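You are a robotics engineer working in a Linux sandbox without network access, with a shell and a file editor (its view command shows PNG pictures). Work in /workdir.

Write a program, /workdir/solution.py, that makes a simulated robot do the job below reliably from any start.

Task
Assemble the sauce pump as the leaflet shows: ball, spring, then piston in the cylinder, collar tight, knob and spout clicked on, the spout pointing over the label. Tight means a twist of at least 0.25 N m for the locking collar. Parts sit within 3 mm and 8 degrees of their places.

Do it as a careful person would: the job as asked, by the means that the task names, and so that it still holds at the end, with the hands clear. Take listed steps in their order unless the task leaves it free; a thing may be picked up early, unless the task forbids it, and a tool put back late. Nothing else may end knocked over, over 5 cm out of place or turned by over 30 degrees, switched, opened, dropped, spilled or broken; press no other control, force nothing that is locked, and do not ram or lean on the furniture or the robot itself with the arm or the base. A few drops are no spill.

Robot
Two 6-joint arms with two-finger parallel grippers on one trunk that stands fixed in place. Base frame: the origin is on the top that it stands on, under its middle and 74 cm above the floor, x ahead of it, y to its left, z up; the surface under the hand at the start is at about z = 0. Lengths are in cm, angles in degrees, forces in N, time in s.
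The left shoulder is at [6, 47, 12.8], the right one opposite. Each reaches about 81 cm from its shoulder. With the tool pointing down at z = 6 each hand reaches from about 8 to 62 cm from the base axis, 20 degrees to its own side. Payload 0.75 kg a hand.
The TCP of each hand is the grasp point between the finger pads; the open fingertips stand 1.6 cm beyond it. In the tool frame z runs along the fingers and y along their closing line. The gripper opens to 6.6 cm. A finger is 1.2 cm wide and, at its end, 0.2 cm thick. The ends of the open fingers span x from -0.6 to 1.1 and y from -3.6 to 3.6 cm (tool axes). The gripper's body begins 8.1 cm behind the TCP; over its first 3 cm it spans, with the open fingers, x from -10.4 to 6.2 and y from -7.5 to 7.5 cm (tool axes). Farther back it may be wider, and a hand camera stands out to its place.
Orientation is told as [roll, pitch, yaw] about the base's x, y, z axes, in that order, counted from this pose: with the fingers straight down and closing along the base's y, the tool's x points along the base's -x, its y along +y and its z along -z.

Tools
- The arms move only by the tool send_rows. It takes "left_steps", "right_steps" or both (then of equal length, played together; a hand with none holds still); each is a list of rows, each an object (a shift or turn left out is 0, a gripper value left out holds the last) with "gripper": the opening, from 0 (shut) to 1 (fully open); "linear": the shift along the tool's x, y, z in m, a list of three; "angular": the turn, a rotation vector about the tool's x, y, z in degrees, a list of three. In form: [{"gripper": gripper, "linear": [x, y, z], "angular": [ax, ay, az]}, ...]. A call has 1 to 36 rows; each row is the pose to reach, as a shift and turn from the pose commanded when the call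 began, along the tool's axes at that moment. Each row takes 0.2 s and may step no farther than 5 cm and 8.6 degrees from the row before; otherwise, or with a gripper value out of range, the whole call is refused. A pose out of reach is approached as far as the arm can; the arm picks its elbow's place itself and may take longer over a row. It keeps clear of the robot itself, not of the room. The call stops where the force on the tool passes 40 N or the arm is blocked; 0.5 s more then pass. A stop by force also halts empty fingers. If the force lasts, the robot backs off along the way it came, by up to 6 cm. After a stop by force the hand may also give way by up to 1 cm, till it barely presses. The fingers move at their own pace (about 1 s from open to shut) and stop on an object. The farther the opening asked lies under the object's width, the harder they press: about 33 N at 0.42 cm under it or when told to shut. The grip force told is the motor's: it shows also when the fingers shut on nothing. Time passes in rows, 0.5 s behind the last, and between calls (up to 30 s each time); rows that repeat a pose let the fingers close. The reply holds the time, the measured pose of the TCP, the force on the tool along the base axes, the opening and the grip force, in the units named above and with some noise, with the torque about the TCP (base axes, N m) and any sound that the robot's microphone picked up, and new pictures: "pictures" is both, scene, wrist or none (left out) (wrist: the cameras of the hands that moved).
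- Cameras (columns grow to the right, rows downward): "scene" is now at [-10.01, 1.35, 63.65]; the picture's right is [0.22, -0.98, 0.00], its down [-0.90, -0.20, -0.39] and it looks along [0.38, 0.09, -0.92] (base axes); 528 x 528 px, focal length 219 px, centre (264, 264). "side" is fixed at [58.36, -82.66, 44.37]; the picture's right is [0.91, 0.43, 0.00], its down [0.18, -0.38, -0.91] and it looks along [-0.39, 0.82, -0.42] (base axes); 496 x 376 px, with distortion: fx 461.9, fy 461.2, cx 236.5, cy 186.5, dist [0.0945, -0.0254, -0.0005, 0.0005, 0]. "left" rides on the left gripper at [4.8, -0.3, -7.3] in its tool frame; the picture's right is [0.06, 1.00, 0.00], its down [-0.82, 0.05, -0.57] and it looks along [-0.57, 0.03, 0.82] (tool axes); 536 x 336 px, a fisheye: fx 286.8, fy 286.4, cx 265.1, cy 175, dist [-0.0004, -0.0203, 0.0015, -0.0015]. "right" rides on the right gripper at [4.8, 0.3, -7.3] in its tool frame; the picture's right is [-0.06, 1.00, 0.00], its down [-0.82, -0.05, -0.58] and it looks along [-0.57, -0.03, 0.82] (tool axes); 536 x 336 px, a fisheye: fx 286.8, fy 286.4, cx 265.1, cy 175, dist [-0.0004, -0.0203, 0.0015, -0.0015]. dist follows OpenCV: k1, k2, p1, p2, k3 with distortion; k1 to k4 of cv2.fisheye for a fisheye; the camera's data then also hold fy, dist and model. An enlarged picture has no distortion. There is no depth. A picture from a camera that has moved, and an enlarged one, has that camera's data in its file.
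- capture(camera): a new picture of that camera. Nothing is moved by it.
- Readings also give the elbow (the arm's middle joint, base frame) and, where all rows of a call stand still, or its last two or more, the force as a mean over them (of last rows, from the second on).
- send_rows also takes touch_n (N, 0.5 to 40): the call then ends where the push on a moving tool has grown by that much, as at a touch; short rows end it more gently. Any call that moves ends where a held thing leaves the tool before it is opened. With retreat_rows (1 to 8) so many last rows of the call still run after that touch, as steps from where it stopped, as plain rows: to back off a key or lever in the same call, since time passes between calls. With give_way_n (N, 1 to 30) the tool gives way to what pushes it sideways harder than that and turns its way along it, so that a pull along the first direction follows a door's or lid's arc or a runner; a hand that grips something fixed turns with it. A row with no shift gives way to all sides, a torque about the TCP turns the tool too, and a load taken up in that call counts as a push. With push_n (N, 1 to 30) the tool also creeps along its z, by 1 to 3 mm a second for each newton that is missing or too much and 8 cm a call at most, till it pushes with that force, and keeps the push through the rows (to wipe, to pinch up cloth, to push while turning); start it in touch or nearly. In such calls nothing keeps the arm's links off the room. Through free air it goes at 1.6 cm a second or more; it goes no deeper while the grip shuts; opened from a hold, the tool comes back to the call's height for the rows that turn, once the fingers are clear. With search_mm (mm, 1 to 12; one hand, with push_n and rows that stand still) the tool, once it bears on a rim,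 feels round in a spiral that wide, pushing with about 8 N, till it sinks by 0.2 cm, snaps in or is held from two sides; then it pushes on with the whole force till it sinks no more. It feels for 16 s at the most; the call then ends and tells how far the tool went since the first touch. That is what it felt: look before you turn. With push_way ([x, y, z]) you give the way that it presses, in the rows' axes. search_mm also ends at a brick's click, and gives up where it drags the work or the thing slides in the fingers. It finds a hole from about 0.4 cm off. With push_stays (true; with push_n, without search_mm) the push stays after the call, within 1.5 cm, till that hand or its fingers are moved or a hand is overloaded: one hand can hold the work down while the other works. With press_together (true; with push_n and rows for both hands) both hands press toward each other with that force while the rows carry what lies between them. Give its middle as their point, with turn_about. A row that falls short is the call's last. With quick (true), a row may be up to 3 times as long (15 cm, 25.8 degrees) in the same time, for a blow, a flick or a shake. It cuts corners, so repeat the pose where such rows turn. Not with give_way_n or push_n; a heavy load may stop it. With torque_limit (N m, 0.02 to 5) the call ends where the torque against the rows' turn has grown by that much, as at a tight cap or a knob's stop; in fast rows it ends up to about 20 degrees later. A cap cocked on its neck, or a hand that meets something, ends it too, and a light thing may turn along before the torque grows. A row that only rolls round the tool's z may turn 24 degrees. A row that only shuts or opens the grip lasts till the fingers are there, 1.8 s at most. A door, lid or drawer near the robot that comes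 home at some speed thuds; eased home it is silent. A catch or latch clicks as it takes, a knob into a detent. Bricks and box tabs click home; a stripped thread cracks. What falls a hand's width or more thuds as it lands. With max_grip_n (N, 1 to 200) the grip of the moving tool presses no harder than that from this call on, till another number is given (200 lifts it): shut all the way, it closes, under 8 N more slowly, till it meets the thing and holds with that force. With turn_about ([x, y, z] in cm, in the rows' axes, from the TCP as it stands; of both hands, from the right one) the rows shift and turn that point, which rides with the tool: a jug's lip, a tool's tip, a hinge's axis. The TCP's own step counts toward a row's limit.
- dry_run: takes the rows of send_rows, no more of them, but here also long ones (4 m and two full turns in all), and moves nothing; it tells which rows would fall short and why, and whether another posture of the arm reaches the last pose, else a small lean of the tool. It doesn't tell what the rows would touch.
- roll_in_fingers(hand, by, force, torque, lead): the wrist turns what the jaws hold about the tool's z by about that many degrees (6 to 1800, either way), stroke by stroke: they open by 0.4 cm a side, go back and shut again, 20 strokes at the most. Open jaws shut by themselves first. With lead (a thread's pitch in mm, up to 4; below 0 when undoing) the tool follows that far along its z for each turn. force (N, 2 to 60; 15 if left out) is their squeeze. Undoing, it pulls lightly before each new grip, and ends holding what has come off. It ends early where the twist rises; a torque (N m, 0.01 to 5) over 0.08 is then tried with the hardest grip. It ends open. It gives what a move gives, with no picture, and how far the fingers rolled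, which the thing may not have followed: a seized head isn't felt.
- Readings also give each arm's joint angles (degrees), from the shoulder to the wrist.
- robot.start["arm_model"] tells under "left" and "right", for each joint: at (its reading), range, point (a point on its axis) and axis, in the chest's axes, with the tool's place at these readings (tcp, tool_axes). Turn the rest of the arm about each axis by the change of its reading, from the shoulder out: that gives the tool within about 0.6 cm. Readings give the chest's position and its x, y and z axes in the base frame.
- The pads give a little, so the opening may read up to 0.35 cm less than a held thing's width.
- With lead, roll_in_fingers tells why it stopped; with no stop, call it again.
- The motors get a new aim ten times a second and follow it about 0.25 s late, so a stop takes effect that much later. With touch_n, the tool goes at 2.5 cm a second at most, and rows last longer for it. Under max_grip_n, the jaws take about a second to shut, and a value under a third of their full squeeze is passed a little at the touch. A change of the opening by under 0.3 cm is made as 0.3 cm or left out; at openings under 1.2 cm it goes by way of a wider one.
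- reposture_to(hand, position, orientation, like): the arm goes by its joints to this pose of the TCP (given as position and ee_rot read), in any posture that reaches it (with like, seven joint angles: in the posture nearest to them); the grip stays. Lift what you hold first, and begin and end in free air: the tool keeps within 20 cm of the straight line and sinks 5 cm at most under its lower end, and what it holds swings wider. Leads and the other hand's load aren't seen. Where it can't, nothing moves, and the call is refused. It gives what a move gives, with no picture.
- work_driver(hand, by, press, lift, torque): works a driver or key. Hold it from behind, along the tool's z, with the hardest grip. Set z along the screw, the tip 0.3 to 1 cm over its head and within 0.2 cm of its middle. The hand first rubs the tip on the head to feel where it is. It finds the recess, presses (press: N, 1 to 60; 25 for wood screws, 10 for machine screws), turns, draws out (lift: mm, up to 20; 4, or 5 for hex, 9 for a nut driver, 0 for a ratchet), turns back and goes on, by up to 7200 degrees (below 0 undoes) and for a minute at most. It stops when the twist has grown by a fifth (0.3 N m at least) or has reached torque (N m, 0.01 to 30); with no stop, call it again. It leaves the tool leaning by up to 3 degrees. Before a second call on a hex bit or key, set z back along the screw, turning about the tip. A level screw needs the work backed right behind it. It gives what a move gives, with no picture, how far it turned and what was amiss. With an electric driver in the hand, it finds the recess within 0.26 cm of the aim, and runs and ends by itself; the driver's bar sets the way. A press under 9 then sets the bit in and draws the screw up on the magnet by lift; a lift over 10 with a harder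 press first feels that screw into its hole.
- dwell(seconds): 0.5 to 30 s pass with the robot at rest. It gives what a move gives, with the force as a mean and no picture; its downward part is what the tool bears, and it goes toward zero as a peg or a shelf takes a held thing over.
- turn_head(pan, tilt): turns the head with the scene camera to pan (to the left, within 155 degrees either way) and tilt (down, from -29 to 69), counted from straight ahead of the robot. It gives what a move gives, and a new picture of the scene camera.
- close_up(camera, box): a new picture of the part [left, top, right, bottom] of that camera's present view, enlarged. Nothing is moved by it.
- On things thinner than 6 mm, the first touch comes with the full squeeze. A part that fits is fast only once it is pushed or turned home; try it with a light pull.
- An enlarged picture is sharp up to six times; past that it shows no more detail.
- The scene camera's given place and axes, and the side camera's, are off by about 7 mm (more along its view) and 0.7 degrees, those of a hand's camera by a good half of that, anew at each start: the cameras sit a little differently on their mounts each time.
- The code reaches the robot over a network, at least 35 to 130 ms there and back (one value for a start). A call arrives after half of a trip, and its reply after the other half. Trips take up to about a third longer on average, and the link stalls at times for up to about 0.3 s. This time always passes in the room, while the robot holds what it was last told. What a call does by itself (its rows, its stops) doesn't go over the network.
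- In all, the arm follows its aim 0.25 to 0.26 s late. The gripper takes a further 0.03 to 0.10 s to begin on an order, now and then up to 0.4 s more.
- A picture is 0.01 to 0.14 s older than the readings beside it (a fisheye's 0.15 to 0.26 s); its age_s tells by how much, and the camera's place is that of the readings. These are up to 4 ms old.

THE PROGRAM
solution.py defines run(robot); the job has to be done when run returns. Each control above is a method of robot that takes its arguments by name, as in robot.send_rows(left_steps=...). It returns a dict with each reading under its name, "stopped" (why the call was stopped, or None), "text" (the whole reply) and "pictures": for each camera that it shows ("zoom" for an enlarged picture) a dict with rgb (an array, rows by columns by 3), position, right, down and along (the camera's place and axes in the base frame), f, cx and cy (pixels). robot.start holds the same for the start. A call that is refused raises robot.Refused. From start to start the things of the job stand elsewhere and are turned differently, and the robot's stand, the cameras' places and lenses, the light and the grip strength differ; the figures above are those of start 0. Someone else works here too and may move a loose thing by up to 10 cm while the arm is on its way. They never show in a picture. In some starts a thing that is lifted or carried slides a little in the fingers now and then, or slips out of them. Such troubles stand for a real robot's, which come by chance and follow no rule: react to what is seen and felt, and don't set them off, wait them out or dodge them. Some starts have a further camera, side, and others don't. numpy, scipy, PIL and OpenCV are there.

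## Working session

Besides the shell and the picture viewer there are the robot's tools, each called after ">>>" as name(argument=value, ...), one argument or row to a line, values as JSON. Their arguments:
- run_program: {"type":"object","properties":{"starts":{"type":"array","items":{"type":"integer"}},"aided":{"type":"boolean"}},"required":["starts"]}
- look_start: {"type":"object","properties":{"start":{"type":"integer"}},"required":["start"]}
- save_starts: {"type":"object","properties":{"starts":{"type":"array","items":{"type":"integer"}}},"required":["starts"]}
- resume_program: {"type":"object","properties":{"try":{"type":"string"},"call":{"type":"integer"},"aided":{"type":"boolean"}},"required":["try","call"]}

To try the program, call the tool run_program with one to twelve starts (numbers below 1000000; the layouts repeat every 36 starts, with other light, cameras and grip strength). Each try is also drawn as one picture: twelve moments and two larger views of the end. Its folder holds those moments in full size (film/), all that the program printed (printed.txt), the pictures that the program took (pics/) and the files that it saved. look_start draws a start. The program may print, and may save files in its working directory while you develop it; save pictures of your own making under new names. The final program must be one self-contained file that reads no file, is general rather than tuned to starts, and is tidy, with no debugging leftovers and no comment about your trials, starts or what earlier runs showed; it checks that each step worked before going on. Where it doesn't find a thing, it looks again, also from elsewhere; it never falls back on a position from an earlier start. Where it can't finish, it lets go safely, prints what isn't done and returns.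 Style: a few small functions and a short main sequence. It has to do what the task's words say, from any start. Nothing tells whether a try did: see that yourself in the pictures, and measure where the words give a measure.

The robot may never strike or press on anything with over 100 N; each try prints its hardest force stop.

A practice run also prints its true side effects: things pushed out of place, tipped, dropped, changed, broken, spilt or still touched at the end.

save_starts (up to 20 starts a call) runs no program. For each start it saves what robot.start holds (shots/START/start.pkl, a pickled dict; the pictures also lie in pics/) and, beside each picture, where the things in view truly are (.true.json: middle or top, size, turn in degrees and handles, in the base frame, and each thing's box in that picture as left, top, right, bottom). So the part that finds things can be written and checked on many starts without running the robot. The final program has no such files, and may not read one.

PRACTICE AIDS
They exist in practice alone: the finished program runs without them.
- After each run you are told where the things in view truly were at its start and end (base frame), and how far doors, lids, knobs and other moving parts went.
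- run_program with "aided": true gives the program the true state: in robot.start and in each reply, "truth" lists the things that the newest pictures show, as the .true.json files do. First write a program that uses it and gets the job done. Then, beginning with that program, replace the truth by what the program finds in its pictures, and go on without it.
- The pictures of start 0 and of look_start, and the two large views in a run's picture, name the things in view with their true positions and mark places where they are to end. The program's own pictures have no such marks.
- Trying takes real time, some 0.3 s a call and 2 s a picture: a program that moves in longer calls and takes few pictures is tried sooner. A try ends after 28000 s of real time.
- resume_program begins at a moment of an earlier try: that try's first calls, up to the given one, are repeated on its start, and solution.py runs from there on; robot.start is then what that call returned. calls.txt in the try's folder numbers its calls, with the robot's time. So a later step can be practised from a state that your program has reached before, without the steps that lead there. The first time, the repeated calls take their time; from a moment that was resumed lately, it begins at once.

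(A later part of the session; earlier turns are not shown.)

```bash
cd /workdir && cat src/35_find.py src/40_look.py
```

```text
# ---------------------------------------------------------------- finding things anywhere on the table

TABLE = np.array([[-5.0, -62.0], [68.0, 62.0]])
ON_TABLE = spread([0.25, 0.25, 0.04], [0.2, 0.2, 1.5])
LARGE = ("leaflet", "rack", "jar", "lid", "stand")
ROUND = ("knob", "collar", "cylinder", "spring", "piston", "ball")
SMALL = (*ROUND, "spout")
SURE, LIKELY = 0.33, 0.15

# thing: its colour, and the tilts at which it may rest
LOOKS = {
    "leaflet": ("white", (0,)), "rack": ("blue", (0,)), "jar": ("dark", (0,)), "lid": ("pale", (0,)), "stand": ("pale", (0,)),
    "knob": ("red", (0, 180, 53)), "collar": ("dark", (0, 180, 90)), "cylinder": ("pale", (0, 88)), "piston": ("pale", (0, 95)),
    "spring": ("pale", (0, 90)), "ball": ("pale", (0,)), "spout": ("pale", (-97, 97)),
}
# thing: the moves after which it looks much the same
MISTAKES = {"lid": [about(2, 180)], "leaflet": [frame((x, 0, 0)) for x in (-10.3, 10.3)]}


def thing(name, T=np.eye(4), doubt=ON_TABLE):
    return Body(name, MODELS[name], T, doubt, step=0.25 if name in LARGE else 0.15)


def resting(hull, R):
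    """The pose in which a thing, turned by R, rests on the table with its middle over the origin."""
    P = hull @ R.T
    return frame(-(P.min(0) + P.max(0) * [1, 1, 0]) / [2, 2, 1], R)


def table_grid(step):
    return np.array([(x, y, 0) for x in np.arange(*TABLE[:, 0], step) for y in np.arange(*TABLE[:, 1], step)])


def sample(image, uv):
    cells = np.rint(uv).astype(int)
    return image[np.clip(cells[..., 1], 0, image.shape[0] - 1), np.clip(cells[..., 0], 0, image.shape[1] - 1)]


class Finder:
    """Seeks things in one view, by their colour against the green mat and by their edges."""

    def __init__(self, view, known):
        self.view, self.known, self.maps = view, [], {}
        log = np.log(cv2.GaussianBlur(view.rgb.astype(np.float32), (0, 0), 1.2) + 8)
        uv = view.project(table_grid(2))
        mat = sample(log, uv[view.within(uv)])
        log -= np.median(mat[np.argsort(mat @ [0.5, -1, 0.5])[:len(mat) // 2 + 1]], 0)
        light, warm = log.mean(2), log[..., 0] - log[..., 2]
        red, blue = np.clip((warm - 0.45) / 0.2, 0, 1), np.clip((-warm - 0.3) / 0.2, 0, 1)
        grey = np.clip((log @ np.float32([0.5, -1, 0.5]) - 0.04) / 0.05, 0, 1) * (1 - red) * (1 - blue)
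        pale, dark = grey * np.clip(light / 0.2 + 2, 0, 1), grey * np.clip(-light / 0.15, 0, 1)
        green = cv2.erode((grey + red + blue < 0.1).astype(np.uint8), np.ones((11, 11), np.uint8))
        outlines = [c for c in cv2.findContours(green, cv2.RETR_EXTERNAL, cv2.CHAIN_APPROX_SIMPLE)[0] if cv2.contourArea(c) > 0.01 * green.size]
        on_mat = cv2.fillConvexPoly(0 * green, cv2.convexHull(np.vstack(outlines)), 1) if outlines else green
        self.paints = {"white": pale, "red": red * on_mat, "blue": blue * on_mat, "dark": dark * on_mat, "pale": pale * on_mat}
        for body in known:
            self.explain(body)

    def fade(self, body, paints, share):
        """Leaves only that share of the paints where the body is."""
        mask = np.zeros(self.view.size[::-1], np.uint8)
        for solid in body.solids:
            for P in np.array_split(solid.skin(), 12 if isinstance(solid, Tube) else 1):
                uv = self.view.project(apply(body.T, P))
                cv2.fillConvexPoly(mask, cv2.convexHull(np.clip(uv, -5000, 5000).astype(np.int32)), 1)
        mask = cv2.dilate(mask, np.ones(2 * [21 if body.name == "leaflet" else 7], np.uint8)) > 0
        for paint in paints:
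            self.paints[paint][mask] *= share

    def explain(self, body):
        """Takes a known body's colour out of the search."""
        self.known.append(body)
        self.fade(body, ("dark",) if body.name in ("jar", "arm", "hand") else ("blue",) if body.name == "rack" else ("pale", "dark", "red"), 0.3)
        if body.name == "rack":
            self.explain(Body("screws", MODELS["screws"], body.T))

    def pixels(self, p):
        """Pixels per cm of a shift along x and y at the point p."""
        return (self.view.project(p + np.eye(3)[:2]) - self.view.project(p)).T

    def guesses(self, body, turns, cell, height):
        """The body's likeliest poses with one of the turns, best first."""
        view, paint = self.view, self.paints[LOOKS[body.name][0]]
        hull, inner = body.hull(), np.vstack([solid.inside() for solid in body.solids])
        sites = table_grid(14 * cell)
        sites = sites[view.within(view.project(sites), -20)]
        if not len(sites):
            return []
        shrink = max(1, round(cell * np.linalg.norm(self.pixels(sites.mean(0)), axis=0).max()))
        if shrink not in self.maps:
            self.maps[shrink] = edge_maps(view, shrink)
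        paint = cv2.resize(paint, self.maps[shrink][0].shape[::-1], interpolation=cv2.INTER_AREA)
        near = cv2.dilate(paint, np.ones((17, 17), np.uint8))
        poses = np.array([raised(resting(hull, R), height) for R in turns])
        colour = np.array([sample(near, view.project(sites[:, None] + apply(T, inner)) / shrink).mean(1) for T in poses])
        found = []
        for k in np.argsort(-colour.ravel())[:min(np.sum(colour > 0.6 * colour.max()), 400 + 2 * len(turns))]:
            body.T = frame(sites[k % len(sites)]) @ poses[k // len(sites)]
            _, uv, normal = view.trace(body, step=max(2 * cell, 0.3))
            if len(uv) > 6:
                scores = shift_scores(self.maps[shrink], shrink, uv, normal, 10)
                scores *= shift_scores([paint] * 8, shrink, view.project(apply(body.T, inner)), inner[:, :2], 10)
                shift = np.linalg.solve(self.pixels(body.middle), shrink * (np.array(np.unravel_index(scores.argmax(), scores.shape))[::-1] - 10))
                found.append((scores.max(), frame([*shift, 0]) @ body.T))
        best = []
        for _, T in sorted(found, key=lambda pair: -pair[0]):
            if len(best) < 8 + len(turns) // 100 and all(np.abs(apply(T, hull) - apply(other, hull)).max() > 3 * cell for other in best):
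                best.append(T)
        return best

    def rate(self, name, T, doubt, reach=0.6):
        """The thing, fitted from the pose T on, with a `score` for how well it then suits the picture."""
        body = thing(name, T, doubt)
        others = [other for other in self.known if other.gap(body.middle[None])[0] < 25]
        if all(other.gap(apply(T, body.hull())).min() > -1.5 for other in others):
            fit([self.view], [body], others, reach)
            inner = apply(body.T, np.vstack([solid.inside() for solid in body.solids]))
            uv = self.view.project(inner[in_sight(inner, self.view.eye, others)])
            colour = sample(self.paints[LOOKS[name][0]], uv[self.view.within(uv)])
            body.score = body.match * colour.sum() / max(len(colour), 0.7 * len(inner))
        return body

    def find(self, name, tilt, height=0):
        """The thing, as it best suits the picture when it rests at that tilt; a tilt of None stands for any pose."""
        body = thing(name)
        cell = np.clip(np.linalg.norm(np.ptp(body.corners(), axis=0)) / 40, 0.17, 0.9)
        yaws = range(-123, -56, 3) if name == "leaflet" else (0,) if name in ROUND and tilt in (0, 180) else range(0, 360, 6)
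        if tilt is None:
            turns, cell, doubt = Rotation.random(600 if name in ROUND else 3000, random_state=0).as_matrix(), 1.5 * cell, spread(0.5, 10)
        else:
            turns, doubt = [turn(z=yaw) @ turn(y=tilt) for yaw in yaws], spread([3 * cell, 3 * cell, 0.04], [0.3, 0.3, 3])
        rated = [self.rate(name, T, doubt, max(2 * cell, 0.6)) for T in self.guesses(body, turns, cell, height)]
        return max([body, *rated], key=lambda candidate: candidate.score)


def carve(finders, body):
    """The pose, somewhere near the body's own, in which its colour covers it best in all the finders' views."""
    cell, low, rng = 0.25, body.middle * [1, 1, 0] - [11, 11, 0.5], np.random.default_rng(0)
    cells = low + cell * np.moveaxis(np.indices((88, 88, 48)), 0, -1)
    outside = np.zeros(cells.shape[:3])
    for finder in finders:
        view, mask = finder.view, (finder.paints[LOOKS[body.name][0]] > 0.6).astype(np.uint8)
        apart = cv2.distanceTransform(1 - cv2.morphologyEx(mask, cv2.MORPH_OPEN, np.ones((3, 3), np.uint8)), cv2.DIST_L2, 3)
        uv = view.project(cells)
        outside += np.where(view.within(uv), np.minimum(sample(apart, uv) * np.linalg.norm(cells - view.eye, axis=-1) / view.picture["f"], 1), 0.5)
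    middle, outside = apply(inv(body.T), body.middle), np.pad(outside, 1, constant_values=len(finders))
    P, R = body.hull()[::3] - middle, Rotation.random(20000, random_state=0)
    p = rng.choice(cells.reshape(-1, 3)[np.argsort(outside[1:-1, 1:-1, 1:-1].ravel())[:600]], len(R)) - R.apply(rng.choice(P, len(R)))
    for scale in np.geomspace(1, 0.05, 25):
        i = np.clip(np.rint((P @ R.inv().as_matrix() + p[:, None] - low) / cell).astype(int) + 1, 0, np.array(outside.shape) - 1)
        best = np.argsort(outside[i[..., 0], i[..., 1], i[..., 2]].mean(1))[:300].repeat(12)
        jolt = rng.normal(0, scale, (len(best), 6)) * (np.arange(len(best)) % 12 > 0)[:, None]
        R, p = Rotation.from_rotvec(0.2 * jolt[:, :3]) * R[best], p[best] + 0.5 * jolt[:, 3:]
    return frame(p[0], R[0].as_matrix()) @ frame(-middle)

# ---------------------------------------------------------------- looking with the hands

SIGHT = unit([-0.34, 0, 0.94])
FOUND = {"lid": 0.5, "knob": 0.5, "cylinder": 0.45, "collar": 0.45, "piston": 0.42, "spring": 0.27, "ball": 0.2}

# Thin, shiny or ringed parts are easily taken for other edges, so they are fitted from several guesses.
GUESSES = {"cylinder": 2, "collar": 2, "knob": 2, "piston": 4, "spring": 4, "spout": 14}


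class Bench:
    """The robot, and what it knows of the things before it."""

    def __init__(self, robot):
        self.robot, self.arms, self.things = robot, [Arm(robot, name) for name in ("left", "right")], {}
        self.head, self.scene = None, None
        self.fixtures = [Body("post", [drum(6, 3), Tube([(0, 0, 0), (-12, 0, 45)], 3.5)], np.eye(4))]
        plate = Block([turn(z=a) @ [10.8, y, z] for a in range(0, 360, 90) for y in (-4.5, 4.5) for z in (0, 1.2)])
        self.fixtures += [Body("foot", [plate, drum(7.5, 15), box((-20, 0), (-6, 6), (0, 10))], np.eye(4), parent=arm.base) for arm in self.arms]
        self.fitted, self.failures, self.tried, self.phantoms = ["stand"], 0, [], []

    def __getitem__(self, name):
        if name not in self.things:
            raise Trouble(f"the {name} is not to be found")
        return self.things[name]

    def forget(self, body):
        """Gives up a thing that a close look did not bear out."""
        self.phantoms.append(self.things.pop(body.name))

    def wariness(self, T):
        """The cost of the hand's poses T for being like those that have been tried in vain in this step."""
        return sum(7 * ((np.linalg.norm(T[:, :3, 3] - P[:3, 3], axis=1) < 5) & (np.sum(T[:, :3, :3] * P[:3, :3], (1, 2)) > 2.7)) for P in self.tried)

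    def partner(self, arm):
        return self.arms[arm is self.arms[0]]

    def around(self, *but):
        """All that stands in the way."""
        loads = [arm.load for arm in self.arms]
        return [body for body in (*self.things.values(), *self.fixtures) if body not in but and body not in loads]

    def pump(self):
        """The stand, and the parts that have been put into it."""
        return [body for body in self.things.values() if lineage(body)[-1].name == "stand"]

    def near(self, arm, bodies):
        """What may hide the bodies from the arm's camera."""
        P = np.vstack([body.corners() for body in bodies])
        return [arm.hand] + [body for body in (*self.things.values(), self.partner(arm).hand) if body.gap(P).min() < 10]

    def park(self, arm):
        rest = np.array([25.0 * arm.side, -10, 95, 0, 95, arm.q[5]])
        if np.abs(arm.q - rest).max() > 5:
            arm.travel(arm.true(np.r_[rest[:5], np.clip(rest[5], -90, 90)]), self.around() + [self.partner(arm).bulk()], 3)

    def rest(self):
        for arm in self.arms:
            self.park(arm)

    def travel(self, arm, T, within=0.8):
        other = self.partner(arm)
        if other.side * other.q[0] < 15 and not other.load:
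            self.park(other)
        arm.travel(T, self.around() + [other.bulk()] + [other.load] * bool(other.load), within)


def lineage(body):
    return [] if body is None else [body] + lineage(body.parent)


def fit_from(guess, views, groups, others, before):
    """Fits the groups to the views, from the poses `before`.  Each guess gives the small parts another start."""
    bodies, free, rng = sum(groups, []), list(before), np.random.default_rng(guess)
    for node in free:
        node.local = before[node]
    jolted = [group[0] for group in groups if guess > 1 and group[0].name in SMALL]
    jolt = np.hstack([1.5 * (node in jolted) * np.linalg.cholesky(node.spread) @ rng.standard_normal(6) for node in free])
    nudge_all(free, jolt)
    for view, group in itertools.product(views, groups):
        if group[-1].name in LARGE or view is views[0] and guess % 2 == 0:
            slide(view, group, bodies + others)
    return fit(views, bodies, others, moved=jolt)


def look(bench, arm, *groups, margin=1.0, with_head=False):
    """Fits the hand and the groups of bodies to a new picture.  Nothing changes unless each group's first body is found."""
    bodies = sum(groups, [])
    others, wide = bench.near(arm, bodies), arm.wide()
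    P = np.vstack([wide.trace(group[0], others)[0] for group in groups])
    if not len(P):
        return None
    views = [arm.view(np.vstack([P + margin * way for way in AXES]))]
    if with_head:
        picture = enlarged(bench.robot, "scene", bench.scene, np.vstack([body.corners() for body in bodies]))
        views.append(View(picture, Body("head", [], bench.head.T, spread([0.2, 0.2, 0.6], 0.1, bench.head.T[:3, :3])), np.eye(4)))
        others.append(arm.bulk())
    arm.hand.spread = arm.doubt()
    before, matches = {node: node.local for node in free_nodes(views, bodies)}, []
    for guess in range(max(GUESSES.get(group[0].name, 0) for group in groups)):
        fit_from(guess, views, groups, others, before)
        matches.append(sum(group[0].match for group in groups))
    cover = fit_from(int(np.argmax(matches or [0])), views, groups, others, before)
    if all(group[0].match > FOUND.get(group[0].name, 0.35) and group[0].seen > 12 for group in groups):
        arm.learn(cover[:6, :6])
        return views[0]
    for node in before:
        node.local = before[node]
    return None


def look_at_fingers(arm):
    """Finds how the camera sits on the hand."""
    pictures, fits = (arm.lens, arm.robot.capture(camera=arm.name)["pictures"][arm.name]), []
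    hand = Body("hand", finger_edges(arm.width), np.eye(4), step=0.15)
    for picture, depth in itertools.product(pictures, np.arange(-1.2, 1.3, 0.4)):
        lens = Body("lens", [], frame(depth * SIGHT), spread(0.4, 0.02))
        slide(View(picture, lens, arm.mount), [hand])
        fit([View(picture, lens, arm.mount) for picture in pictures], [hand])
        fits.append((hand.match, lens.p))
    arm.lens_shift = max(fits, key=lambda pair: pair[0])[1]


def postures(azimuths, tilts, leans=(0,)):
    """Turns of a hand that points down: about the vertical, about its closing line, and sideways."""
    a, t, s = np.array(list(itertools.product(azimuths, tilts, leans)), float).T
    return about(2, a) @ frame(R=TOOL_DOWN) @ about(1, t) @ about(0, s)


def slanted(*slants, azimuths=range(0, 360, 30)):
    """Directions at these angles from the vertical."""
    return np.array([turn(z=a) @ turn(y=s) @ UP for s in slants for a in (azimuths if s else (0,))])


def cheapest(cost, extra, bound=np.inf):
    """The index with the least `cost + extra(indices)` under `bound`, and that sum; `extra` is only asked where it matters."""
    order, best = np.argsort(cost), (None, bound)
    for k in range(0, len(order), 40):
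        some = order[k:k + 40]
        if not cost[some[0]] < best[1]:
            break
        total = cost[some] + extra(some)
        best = min(best, (some[total.argmin()], total.min()), key=lambda pair: pair[1])
    return best


def viewpoint(bench, arm, target, sides, distance):
    """The cost of seeing the point `target` with the hand's camera from one of the sides, and the hand's pose for it."""
    sides = np.array([side for side in sides if len(in_sight(target[None] + 9 * side, target + distance * side, bench.around()))]).reshape(-1, 3)
    turns = postures(range(0, 360, 15), range(-70, 41, 10), (-30, -15, 0, 15, 30))
    askew = 1 + turns[:, :3, :3] @ SIGHT @ sides.T
    i, j = np.nonzero(askew < 0.05)
    T = turns[i] @ frame(-arm.mount[:3, 3])
    T[:, :3, 3] += target + distance * sides[j]
    cost = arm.strain(T) + 60 * askew[i, j] + np.abs(arm.aim(T) - arm.q) @ [2, 2, 2, 1, 1, 1] / 100
    k, cost = cheapest(cost, lambda some: np.where(arm.room(T[some], bench.around(), loaded=True) > 3, 0, np.inf))
    return cost, None if k is None else T[k]


def approach(bench, arms, target, sides, distance=25):
    """Takes the camera of one of the arms to where it sees the point `target`.  Returns that arm, or None."""
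    (_, T), arm = min([(viewpoint(bench, arm, target, sides, distance), arm) for arm in arms], key=lambda pair: pair[0][0])
    if T is not None:
        bench.travel(arm, T)
        return arm
    return None


def lookout(bench, arm, T, hosts, ring):
    """A pose near T from which the camera, looking past the held part, best tells where the points `ring` of the hosts are."""
    shifts = np.array(list(itertools.product(*2 * [(-12, -8, -4.5, -2, 0, 2, 4.5, 8, 12)], (0, 3, 7))), float)
    poses = np.array([frame(shift) @ T for shift in shifts])
    fine = np.isfinite(arm.strain(poses)) & (arm.room(poses, bench.around(), loaded=True) > 1.2)
    cost = np.where(fine, 0.006 * np.linalg.norm(shifts, axis=1) + 0.03 * bench.wariness(poses), np.inf)
    here, others, wide = arm.hand.T, bench.near(arm, hosts) + [arm.load], arm.wide()
    arm.hand.spread = spread(0.4, 1.0)
    free = free_nodes([wide], hosts)

    def doubt(k):
        arm.hand.T = poses[k]
        information = np.linalg.inv(arm.hand.spread)
        for host in hosts:
            uv, _, scale, J, _ = motion(wide, host, others, free, 0.5)
            J = (J[:, :6] / scale)[wide.within(uv, 12)]
            information = information + J.T @ J / 0.25 ** 2
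        moves = np.array([np.r_[way, np.radians(np.cross(p - arm.hand.p, way))] for p in ring for way in np.diag([1, 1, 0.4])])
        return np.sqrt(np.sum(moves @ np.linalg.inv(information) * moves) / len(ring))

    k = cheapest(cost, lambda some: np.array([doubt(k) if fine[k] else 0 for k in some]))[0]
    arm.hand.T = here
    return T if k is None else poses[k]


def get_bearings(bench, arm):
    """Teaches the arm where it truly is, by looks at the large things."""
    marks = [bench[name] for name in ("lid", "jar", "stand", "rack") if name in bench.things]
    count = 0
    for mark in sorted(marks, key=lambda mark: np.linalg.norm(mark.p - arm.shoulder)):
        if count < 3 and approach(bench, [arm], mark.middle, slanted(0, 20, 40 if count == 0 else 0)):
            count += bool(look(bench, arm, [mark], margin=3))
    if not count:
        raise Trouble(f"the {arm.name} hand's camera recognises nothing")


def find_label(bench):
    """Turns the stand's frame so that its label lies toward -y."""
    stand, matches = bench["stand"], {}
    for yaw in (0, 180):
        label = Body("label", MODELS["label"], frame(R=turn(z=yaw)), spread(0.05, 0.5), stand, 0.15)
        sides = slanted(40, 55, azimuths=yaw_of(label.T) - 90 + np.arange(-45, 46, 15))
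        arm = approach(bench, bench.arms, label.middle, sides, 26)
        view = arm and look(bench, arm, [stand], margin=2)
        if view:
            fit([view], [label], bench.near(arm, [label]), 0.3)
            matches[yaw] = label.match if label.seen > 60 else 0.42
            if label.match > 0.6 and label.seen > 60:
                break
    if not matches:
        bench.forget(stand)
    if all(abs(match - 0.42) < 0.05 for match in matches.values()):
        raise Trouble("the label is not to be seen")
    if matches.get(180, 0.42) > matches.get(0, 0.42):
        stand.T = stand.T @ about(2, 180)
```

```bash
cd /workdir && cat src/45_survey.py src/50_plan.py
```

```text
# ---------------------------------------------------------------- surveying the table


def overview(bench):
    """The head camera's view of the table, put together from enlarged parts."""
    bench.rest()
    if bench.head is None:
        picture = bench.robot.turn_head(pan=0, tilt=60)["pictures"]["scene"]
        bench.head = Body("head", [], camera_pose(picture))
        bench.scene = View(picture, bench.head, np.eye(4))
    tiles = [[bench.robot.close_up(camera="scene", box=[int(bench.scene.size[0] // 4 * k) for k in (c, r, c + 1, r + 1)])["pictures"]["zoom"]
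              for c in range(4)] for r in (1, 2)]
    picture = dict(tiles[0][0], rgb=np.vstack([np.hstack([tile["rgb"] for tile in row]) for row in tiles]))
    return View(picture, bench.head, np.eye(4))


def leans(body):
    """Whether the loose thing was found in a pose in which it does not rest on the bare table."""
    return body.parent is None and body.spread[3, 3] > 1


def touches(body, others, within):
    return min(other.gap(apply(body.T, body.hull())).min() for other in others) < within


def locate(bench, finder, name, effort, height=0):
    """The thing as the finder sees it: where it was last, else anywhere.

    With an effort of 0 it is sought upright, with 1 also lying, and with 2 in any pose.
    """
    known = bench.things.get(name)
    last = known.T if known else bench["rack"].T @ frame(DIMPLE) if name == "ball" and "rack" in bench.things else None
    best = thing(name) if last is None else finder.rate(name, last, known.spread if known and leans(known) else spread([0.4, 0.4, 0.04], [0.3, 0.3, 2]))
    tilts = LOOKS[name][1][:None if effort else 1] + (None,) * (effort > 1 and name in SMALL)
    for tilt in () if best.score > 0.8 * SURE else tilts:
        if best.score < SURE + 0.15 * (name == "spout"):
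            found = finder.find(name, tilt, known.p[2] if known and known.parent else height)
            odds = 1 if tilt is not None else 1.2 if touches(found, finder.known, 1.5) else 1.8
            best = found if found.score > odds * best.score else best
    mistakes = MISTAKES.get(name, []) if known not in bench.pump() else []
    return max([best] + [finder.rate(name, best.T @ T, ON_TABLE) for T in mistakes], key=lambda body: body.score)


def settle(bench, found):
    """Takes over where a thing was found.  A part of the pump takes the whole pump along."""
    known = bench.things.setdefault(found.name, found)
    if known in bench.pump():
        shift = offset(known.T, found.T)
        yaw = wrap(yaw_of(found.T) - yaw_of(known.T), 360 if known.name == "lid" else 180)
        if found.score > SURE and np.hypot(*shift[:2]) < 12 and (np.hypot(*shift[:2]) > 1 or abs(yaw) > 4):
            bench["stand"].T = nudged(bench["stand"].T, [*shift[:2], 0, 0, 0, yaw])
    else:
        known.T, known.spread, known.score = found.T, found.spread if leans(found) else ON_TABLE, found.score


def take_stock(bench, view, rounds):
    """Locates things in the head's view, in rounds that each accept a least score.  What is not seen is taken to be where it was."""
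    finder, top = Finder(view, bench.fixtures + [arm.bulk() for arm in bench.arms]), bench.fitted[:3][-1]
    for phantom in bench.phantoms[1:]:
        finder.fade(phantom, LOOKS[phantom.name][:1], 0.5)
    wanted = {top, *LOOKS.keys() - [body.name for body in bench.pump()]} - {arm.load.name for arm in bench.arms if arm.load}
    for names, least in rounds:
        for name in filter(wanted.__contains__, names):
            found = locate(bench, finder, name, 2 if least == LIKELY else 0)
            if found.score > least:
                wanted.remove(name)
                settle(bench, found)
                for body in bench.pump() if name == top else [bench[name]]:
                    finder.explain(body)


def level_head(bench, view):
    """Corrects the head camera's pose, so that the things found so far stand flat on the table."""
    things, bench.head.spread = list(bench.things.values()), spread(0.9, 0.7)
    for body in things:
        body.spread = spread([1, 1, 0.04], [0.2, 0.2, 2])
    fit([view], things)
    for body in things:
        body.spread = ON_TABLE
    bench.head.spread = None


def survey(bench):
    """Finds the pump and all loose things with the head camera."""
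    first, view = bench.head is None, overview(bench)
    large = [(["leaflet"], LIKELY), (LARGE, SURE), (LARGE, LIKELY)]
    if first:
        take_stock(bench, view, large)
    if first and bench.things:
        level_head(bench, view)
    take_stock(bench, view, large + [(ROUND, SURE), (SMALL[::-1], LIKELY)])


def seek(bench, name):
    """Looks for a thing with the hands' cameras: on the pump's lid, behind what hides the table from the head, then all over it."""
    on_lid = [apply(bench["lid"].T, 0.88 * UP)] if "lid" in bench.fitted and name in GUESSES else []
    behind = [body.p * [1, 1, 0] + 10 * unit((body.p - bench.head.p) * [1, 1, 0]) for body in bench.around() if body.name in ("stand", "jar")]
    for site in on_lid + behind + [np.array([x, y, 0.0]) for y in (-40, -15, 15, 40) for x in (18, 45)]:
        arm = approach(bench, [arm for arm in bench.arms if not arm.load], site, slanted(0, 15, 30), 30)
        if arm:
            ground = bench.pump() if site[2] else []
            finder = Finder(arm.view(site + (10 if ground else 20) * AXES), [*bench.around(*ground), arm.hand])
            finder.known += ground
            found = locate(bench, finder, name, 2 if ground or bench.failures > 1 else 1, site[2])
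            if found.score > SURE and (not (ground or leans(found)) or look_all_round(bench, found)):
                return settle(bench, found)
    raise Trouble(f"the {name} is not to be found")


def look_all_round(bench, part):
    """Finds the pose of a thing that may lean or hang on another, by pictures from above and from four sides.  Returns whether it is there."""
    finders, others, fits = [], bench.around(part), []
    for sides in (slanted(0, 15), *[slanted(35, 45, azimuths=range(a - 30, a + 31, 15)) for a in range(0, 360, 90)]):
        arm = approach(bench, bench.arms, part.middle, sides)
        if arm:
            view = arm.view(part.middle + 11 * AXES)
            view.mount = Body("hand", arm.hand.solids, arm.hand.T, arm.doubt())
            finders.append(Finder(view, [*others, view.mount]))
    if len(finders) < 2:
        return True
    views, mounts = [finder.view for finder in finders], [finder.view.mount.T for finder in finders]
    carved, middle = carve(finders, part), frame(apply(inv(part.T), part.middle))
    for T in (part.T, carved, carved @ middle @ about(0, 180) @ inv(middle), *[finders[0].find(part.name, tilt).T for tilt in LOOKS[part.name][1]]):
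        body = thing(part.name, T)
        for view, mount in zip(views, mounts):
            view.mount.T = mount
        for tilt in (10, 6, 4):
            body.spread = spread(0.3, tilt)
            fit(views, [body], others)
        fits.append(body)
    best = max(fits, key=lambda body: body.match * min(2 * body.seen / max(other.seen + 1 for other in fits), 1) + 0.05 * (body is fits[0]))
    lowest = apply(best.T, part.hull())[:, 2].min()
    part.T, part.spread = raised(best.T, -lowest * (lowest < 0.5)), spread(0.3, 3)
    return best.match > 0.8 * FOUND.get(part.name, 0.35)


def examine(bench, name):
    """The thing.  If it is missing it is sought, and if its pose is in doubt it is looked at closely."""
    if name not in bench.things:
        survey(bench)
    if name not in bench.things:
        seek(bench, name)
    part = bench[name]
    odd = bench.failures or touches(part, bench.around(part), 0.5) if name == "spout" else bench.failures > 1 or part.T[2, 2] < 0.9
    if (leans(part) or name in GUESSES and part.parent is None and (odd or part.score < 0.4)) and not look_all_round(bench, part):
        bench.forget(part)
        seek(bench, name)
    part = bench[name]
    if name == "spring" and part.T[2, 2] < 0:
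        part.T = part.T @ frame(4.8 * UP) @ about(0, 180)
    return part

# ---------------------------------------------------------------- choosing grips and places

ANY_WAY = range(0, 360, 15)


def grips(name, point, width, opening, depth, tilts, azimuths=ANY_WAY, axes=None):
    """Ways to take a part: the pads meet it at `point`, `depth` behind the fingertips, and the hand meets it nowhere else."""
    G = frame(point, axes) @ postures(azimuths, tilts) @ frame((-0.2, 0, depth - 1.6))
    if name in SMALL:
        filling = np.vstack([hand_balls(width), hand_balls(opening)])
        G = G[(thing(name).gap(carried(G, filling).reshape(-1, 3)).reshape(len(G), -1) - filling[:, 3]).min(1) > -0.05]
    return G, width, opening


def wall_grips(x, y, z, depth):
    return grips("wall", (x, y, z), 0.3, 2.6, depth, range(-50, 51, 10), (90, 270) if abs(y) <= CORE[1] else (0, 180))


def lean(most, least=0, step=10):
    return [tilt for tilt in range(-most, most + 1, step) if abs(tilt) >= least]


# The grips with which a part is brought to its seat, and further ones for merely picking it up.
GRIPS = {
    "jar": [wall_grips(*point, 7.0, 1.2) for point in ((4.85, 0), (-4.85, 0), (0, 6.65), (0, -6.65))],
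    "lid": [grips("lid", (*NECK, 2.2), 3.74, 5.8, 0.8, lean(60))],
    "cylinder": [grips("cylinder", (0, 0, 10.25), 3.6, 5.6, 0.55, lean(90))],
    "ball": [grips("ball", (0, 0, 0.8), 1.6, 3.2, 0.35, lean(70))],
    "spring": [grips("spring", (0, 0, 4.0), 2.0, 3.8, 0.6, lean(90))],
    "piston": [grips("piston", (0, 0, 6.8), 0.98, 3.4, 0.9, lean(90))],
    "collar": [grips("collar", (0, 0, 1.6), 5.0, 6.6, 0.9, lean(70))],
    "knob": [grips("knob", (0, 0, 1.8), 4.0, 6.0, 0.8, lean(70))],
    "spout": [grips("spout", (0, 0, 5.3), 1.06, 2.8, 0.7, (0, 10, 20), (270,))],
}
SPARE_GRIPS = {
    "cylinder": [grips("wall", (0, 0, 4.5), 2.84, 4.6, 0.7, lean(135, 45, 15))],
    "spring": [grips("spring", (0, 0, 1.2), 2.0, 3.6, 0.5, lean(180, 60, 15))],
    "piston": [grips("piston", (0, 0, 0.9), 2.1, 3.8, 0.6, lean(180, 60, 15))],
    "collar": [grips("collar", (0, 0, 1.0), 5.0, 6.6, 0.8, lean(180, 60, 15))],
    "knob": [grips("knob", (0, 0, 1.7), 4.0, 6.0, 0.6, lean(180, 60, 15))],
    "spout": [grips("spout", (0, 0, 2.0), 1.88, 3.2, 0.5, lean(150, 30)), grips("spout", (0, 0, 3.9), 1.06, 2.2, 0.3, lean(150, 30, 15))]
    + [grips("spout", (0, y, 5.9), 1.06, 2.4, 0.3, lean(150, 30, 15), axes=turn(x=90)) for y in (-2.4, -4)]
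    + [grips("spout", (0, y, 5.9), 1.06, 2.4, 0.12, [t for t in lean(145, 35, 5) if abs(abs(t) - 90) > 30], (0, 180), turn(x=90)) for y in (-2, -3.4)],
}
SPOUT_LEVER = grips("spout", (0, -4, 5.9), 1.06, 2.8, 0.7, lean(20), (90, 270))
FORCES = {"ball": 15}

# part: its host, its place in the host's frame, how high above that it starts to enter and is let go, its possible turns
SEATS = {
    "jar": ("stand", (0, 0, 1.4), 7.1, 1.6, (0, 180)),
    "lid": ("jar", (0, 0, 7.97), 0.63, -0.5, (0,)),
    "cylinder": ("lid", (*NECK, -6.53), 9.6, 0.2, ANY_WAY),
    "ball": ("cylinder", (0, 0, 0.4), 10.9, 10.9, ANY_WAY),
    "spring": ("cylinder", (0, 0, 2.4), 8.4, 5.3, ANY_WAY),
    "piston": ("cylinder", (0, 0, 7.2), 3.6, 0, ANY_WAY),
    "collar": ("cylinder", (0, 0, 8.57), 6.4, 0.8, ANY_WAY),
    "knob": ("piston", (0, 0, 6.8), 1.0, 0, ANY_WAY),
    "spout": ("lid", (*PORT, 0.7), 1.2, 0.1, (0,)),
}
RESTS_AT, CLICKED = {"collar": 0.8}, ("knob", "spout")
MEETINGS = np.vstack([frame((x, y, 28)) @ postures(range(0, 360, 30), lean(75, 0, 15), lean(60, 0, 30)) for x in (20, 30) for y in (-10, 0, 10)])


def crowding(room, least):
    return np.where(room > least, 4 * np.exp(least - np.maximum(room, least)), np.inf)


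def back(distance):
    return frame((0, 0, -distance))


def seats(bench, name):
    """The poses that the part may have in its place."""
    host, place, entry, _, turns = SEATS[name]
    yaw = yaw_of(bench["stand"].T)
    poses = about(2, yaw + np.array(turns, float) + (wrap(yaw_of(bench[host].T) - yaw) / 2 if name == "spout" else 0))
    if name == "ball":
        poses = np.array([frame(0.8 * UP) @ a @ about(1, tilt) @ b @ back(0.8) for tilt in (0, 25, 50) for a in poses[::2] for b in poses[::2]])
    return frame(apply(bench[host].T, place + entry * UP) - entry * UP) @ poses


def awkwardness(arm, T, *others):
    """The cost of working with the hand at the poses T, and of passing through the others."""
    return np.maximum.reduce([arm.strain(pose) for pose in (T, *others)]) + 4 * (1 + T[..., 2, 2]) + 40 * T[..., 2, 1] ** 2


def placings(bench, arm, part, way, goals, rise, dues=0):
    """For each grip of one kind: the least cost of bringing the part to one of the goals, and the index of that goal."""
    G, width, opening = way
    ends = goals[None] @ G[:, None]
    cost, every = awkwardness(arm, ends, raised(ends, rise + 2.5)) + dues, np.arange(len(G))
    best = np.argsort(cost, 1)[:, :5 if len(G) > 1 else None]
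    ends, cost = ends[every[:, None], best], cost[every[:, None], best]
    fine = np.isfinite(cost)
    if fine.any():
        cost[fine] += crowding(arm.room(ends[fine], bench.around(part), (width + opening) / 2), -0.25)
    return cost.min(1), best[every, cost.argmin(1)]


def best_grip(bench, part, prospects):
    """The cost, arm, grip, route and sequel for taking the part where it lies.

    A prospect is an arm, a kind of grips, what each of them costs later on, the route that follows and each grip's sequel.
    """
    best, things = (np.inf, None, None, None, None), bench.around(part)
    for arm, (G, width, opening), later, route, sequels in prospects:
        some = np.flatnonzero((later < best[0]) & ((part.T @ G)[:, 2, 2] < -0.2))
        T = part.T @ G[some]
        cost = later[some] + awkwardness(arm, T, T @ back(6), raised(T, 5)) + 2 * np.maximum(T[:, 2, 0], 0) + bench.wariness(T)
        cost += 2 * np.maximum(np.linalg.norm((T[:, :3, 3] - part.middle)[:, :2], axis=1) - 5, 0) * (part.name == "jar")

        def crowd(few):
            room = np.min([arm.room(T[few] @ back(d), things, gap, floor=-9) for d, gap in ((2.5, opening), (0, opening), (0, width))], 0)
            return crowding(room, 0.1) + crowding(5 * arm.room(T[few], [], opening), -0.3)

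        k, cost = cheapest(cost, crowd, best[0])
        if k is not None:
            best = (cost, arm, (G[some[k]], width, opening), route, sequels[some[k]])
    return best


def all_grips(part):
    return GRIPS[part.name] + SPARE_GRIPS.get(part.name, [])


def to_seat(bench, part, ways):
    """The prospects of bringing the part straight to its seat."""
    _, _, entry, low, _ = SEATS[part.name]
    goals = raised(seats(bench, part.name), low)
    return [(arm, way, placings(bench, arm, part, way, goals, entry - low)[0], "seat", way[0]) for arm in bench.arms for way in ways]


def to_other_hand(bench, part, direct):
    """The prospects of passing the part to the hand that brings it to its seat."""
    prospects = []
    for (taker, (G, _, opening), later, *_), way in itertools.product(direct, SPARE_GRIPS.get(part.name, [])):
        some, filling = np.argsort(later)[:24], hand_balls(way[2])
        P = carried(way[0], filling).reshape(-1, 3)
        room = np.array([(Body("hand", fingers(opening) + [PALM], G[k]).gap(P).reshape(len(way[0]), -1) - filling[:, 3]).min(1) for k in some])
        cost = later[some, None] + crowding(room, 0.3) + 10
        prospects.append((bench.partner(taker), way, cost.min(0), "hand", G[some[cost.argmin(0)]]))
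    return prospects


def rests(name, spins=(0,)):
    """The turns in which the part can rest on the table, each with how unsafely it does."""
    tilts = enumerate(dict.fromkeys([*LOOKS[name][1], 0]))
    return [(turn(z=yaw) @ turn(y=tilt) @ turn(z=spin), 12.0 * k) for k, tilt in tilts for yaw in range(0, 360, 45) for spin in spins]


def free_places(bench, part, turns, avoid=()):
    """The part's poses with these turns at free places on the table, and how unsafe each is."""
    hull, others, sites = part.hull(), [*bench.around(part), *avoid], []
    grid = np.array([(x, y, 1.0) for x in range(14, 50, 3) for y in range(-39, 40, 3)])
    room = np.min([np.minimum(other.gap(grid), 20) for other in others], 0) - np.linalg.norm(np.ptp(hull[:, :2], axis=0)) / 2.4
    for k in np.argsort(np.abs(grid[:, 1]) + np.abs(grid[:, 0] - 28) - 4 * np.minimum(room, 7)):
        if room[k] > 2.5 and len(sites) < 8 and all(np.linalg.norm(grid[k] - site) > 8 for site in sites):
            sites.append(grid[k] - UP)
    poses = np.array([resting(hull, R) for R, _ in turns])
    return np.array([frame(site) @ poses for site in sites]).reshape(-1, 4, 4), np.tile([due for _, due in turns], len(sites))


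def to_table(bench, part, onward=(), avoid=()):
    """The prospects of setting the part down, where it suits the prospects `onward`."""
    (poses, dues), here = free_places(bench, part, rests(part.name), avoid), part.local
    for k in range(len(poses) if onward else 0):
        part.T = poses[k]
        dues[k] += 15 + min(best_grip(bench, part, onward)[0], 60)
    part.local = here
    found = [(arm, way, *placings(bench, arm, part, way, poses, 2, dues)) for arm in bench.arms for way in all_grips(part) if len(poses)]
    return [(arm, way, cost, "table", poses[goal]) for arm, way, cost, goal in found]


def plan(bench, part):
    """The best way for the part toward its seat: straight, by way of the other hand, or by way of the table."""
    prospects = to_seat(bench, part, GRIPS[part.name])
    if not any(np.isfinite(cost).any() for _, _, cost, *_ in prospects):
        raise Trouble(f"the place of the {part.name} is out of reach")
    if best_grip(bench, part, prospects)[0] > 20:
        prospects += to_other_hand(bench, part, prospects)
    if best_grip(bench, part, prospects)[0] > 35:
        prospects += to_table(bench, part, prospects)
    return best_grip(bench, part, prospects)


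def plan_meeting(bench, giver, G):
    """The pose in which a hand best offers its load to the other hand's grip G."""
    taker, ends = bench.partner(giver), MEETINGS @ giver.load.local @ G
    apart = giver.side * ((MEETINGS - ends) @ back(18))[:, 1, 3]
    cost = sum(np.maximum(arm.strain(T), arm.strain(T @ back(6))) + 4 * (1 + T[:, 2, 2]) for arm, T in ((giver, MEETINGS), (taker, ends)))
    k = cheapest(cost + crowding(apart / 3, 2), lambda few: crowding(np.minimum(
        giver.room(MEETINGS[few], bench.around(), loaded=True), taker.room(ends[few], bench.around())), 3))[0]
    if k is None:
        raise Trouble(f"the hands find no place to pass the {giver.load.name}")
    return MEETINGS[k]


def plan_shift(bench):
    """The shift of the stand that brings it within easy reach of the arms, and the parts that lie in its way."""
    stand, others = bench["stand"], bench.around(bench["stand"])
    fetchers = [min(bench.arms, key=lambda arm: np.linalg.norm(arm.shoulder - bench["ball"].p))] if "ball" in bench.things else bench.arms
    shifts = np.array([(0.0, 0, 0)] + [d * turn(z=a)[:, 0] for d in (3, 4.5, 6, 8, 10, 13, 16, 20, 24) for a in range(0, 360, 10)])
    length, rim = np.linalg.norm(shifts, axis=1), apply(stand.T, MODELS["stand"][0].ring(2.05, 0.5, 40)[0])
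    tolls = np.array([8 if other.name in SEATS and other.name != "ball" else np.inf for other in others])

    def reach(point, hands, heights, arms, spare=0.0):
        poses = np.array([frame(shift) @ stand.T @ frame((*point, 0)) @ hands for shift in shifts])
        errors = [frame(spare * turn(z=a)[:, 0] + z * UP) for a in (60, 180, 300) for z in heights]
        return np.min([awkwardness(arm, *[error @ poses for error in errors]).min(1) for arm in arms], 0)

    def gaps(shift):
        return np.array([[min(other.gap(rim + share * shift).min(), 9) for other in others] for share in np.linspace(0, 1, 9)])

    def blocked(gap):
        return np.any(gap < np.minimum(gap[0] - 0.2, 1.5), 0)

    def crowd(gap):
        return np.where(blocked(gap), tolls, np.maximum(np.minimum(gap[0], 6) - gap[-1], 0) / 2).sum()

    cost = (2 * reach(NECK, postures(range(0, 360, 90), (0,)), (13, 22), bench.arms) + 0.25 * length + 3 * (length > 0)
            + reach(NECK, postures(range(0, 360, 30), lean(40, 0, 20)), (14, 19), fetchers)
            + reach(PORT, postures((270,), (0,)), (15, 21), bench.arms, spare=1.5))
    shift = shifts[cheapest(cost, lambda few: np.array([crowd(gaps(shift)) for shift in shifts[few]]))[0] or 0]
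    return shift, list(itertools.compress(others, blocked(gaps(shift))))
```

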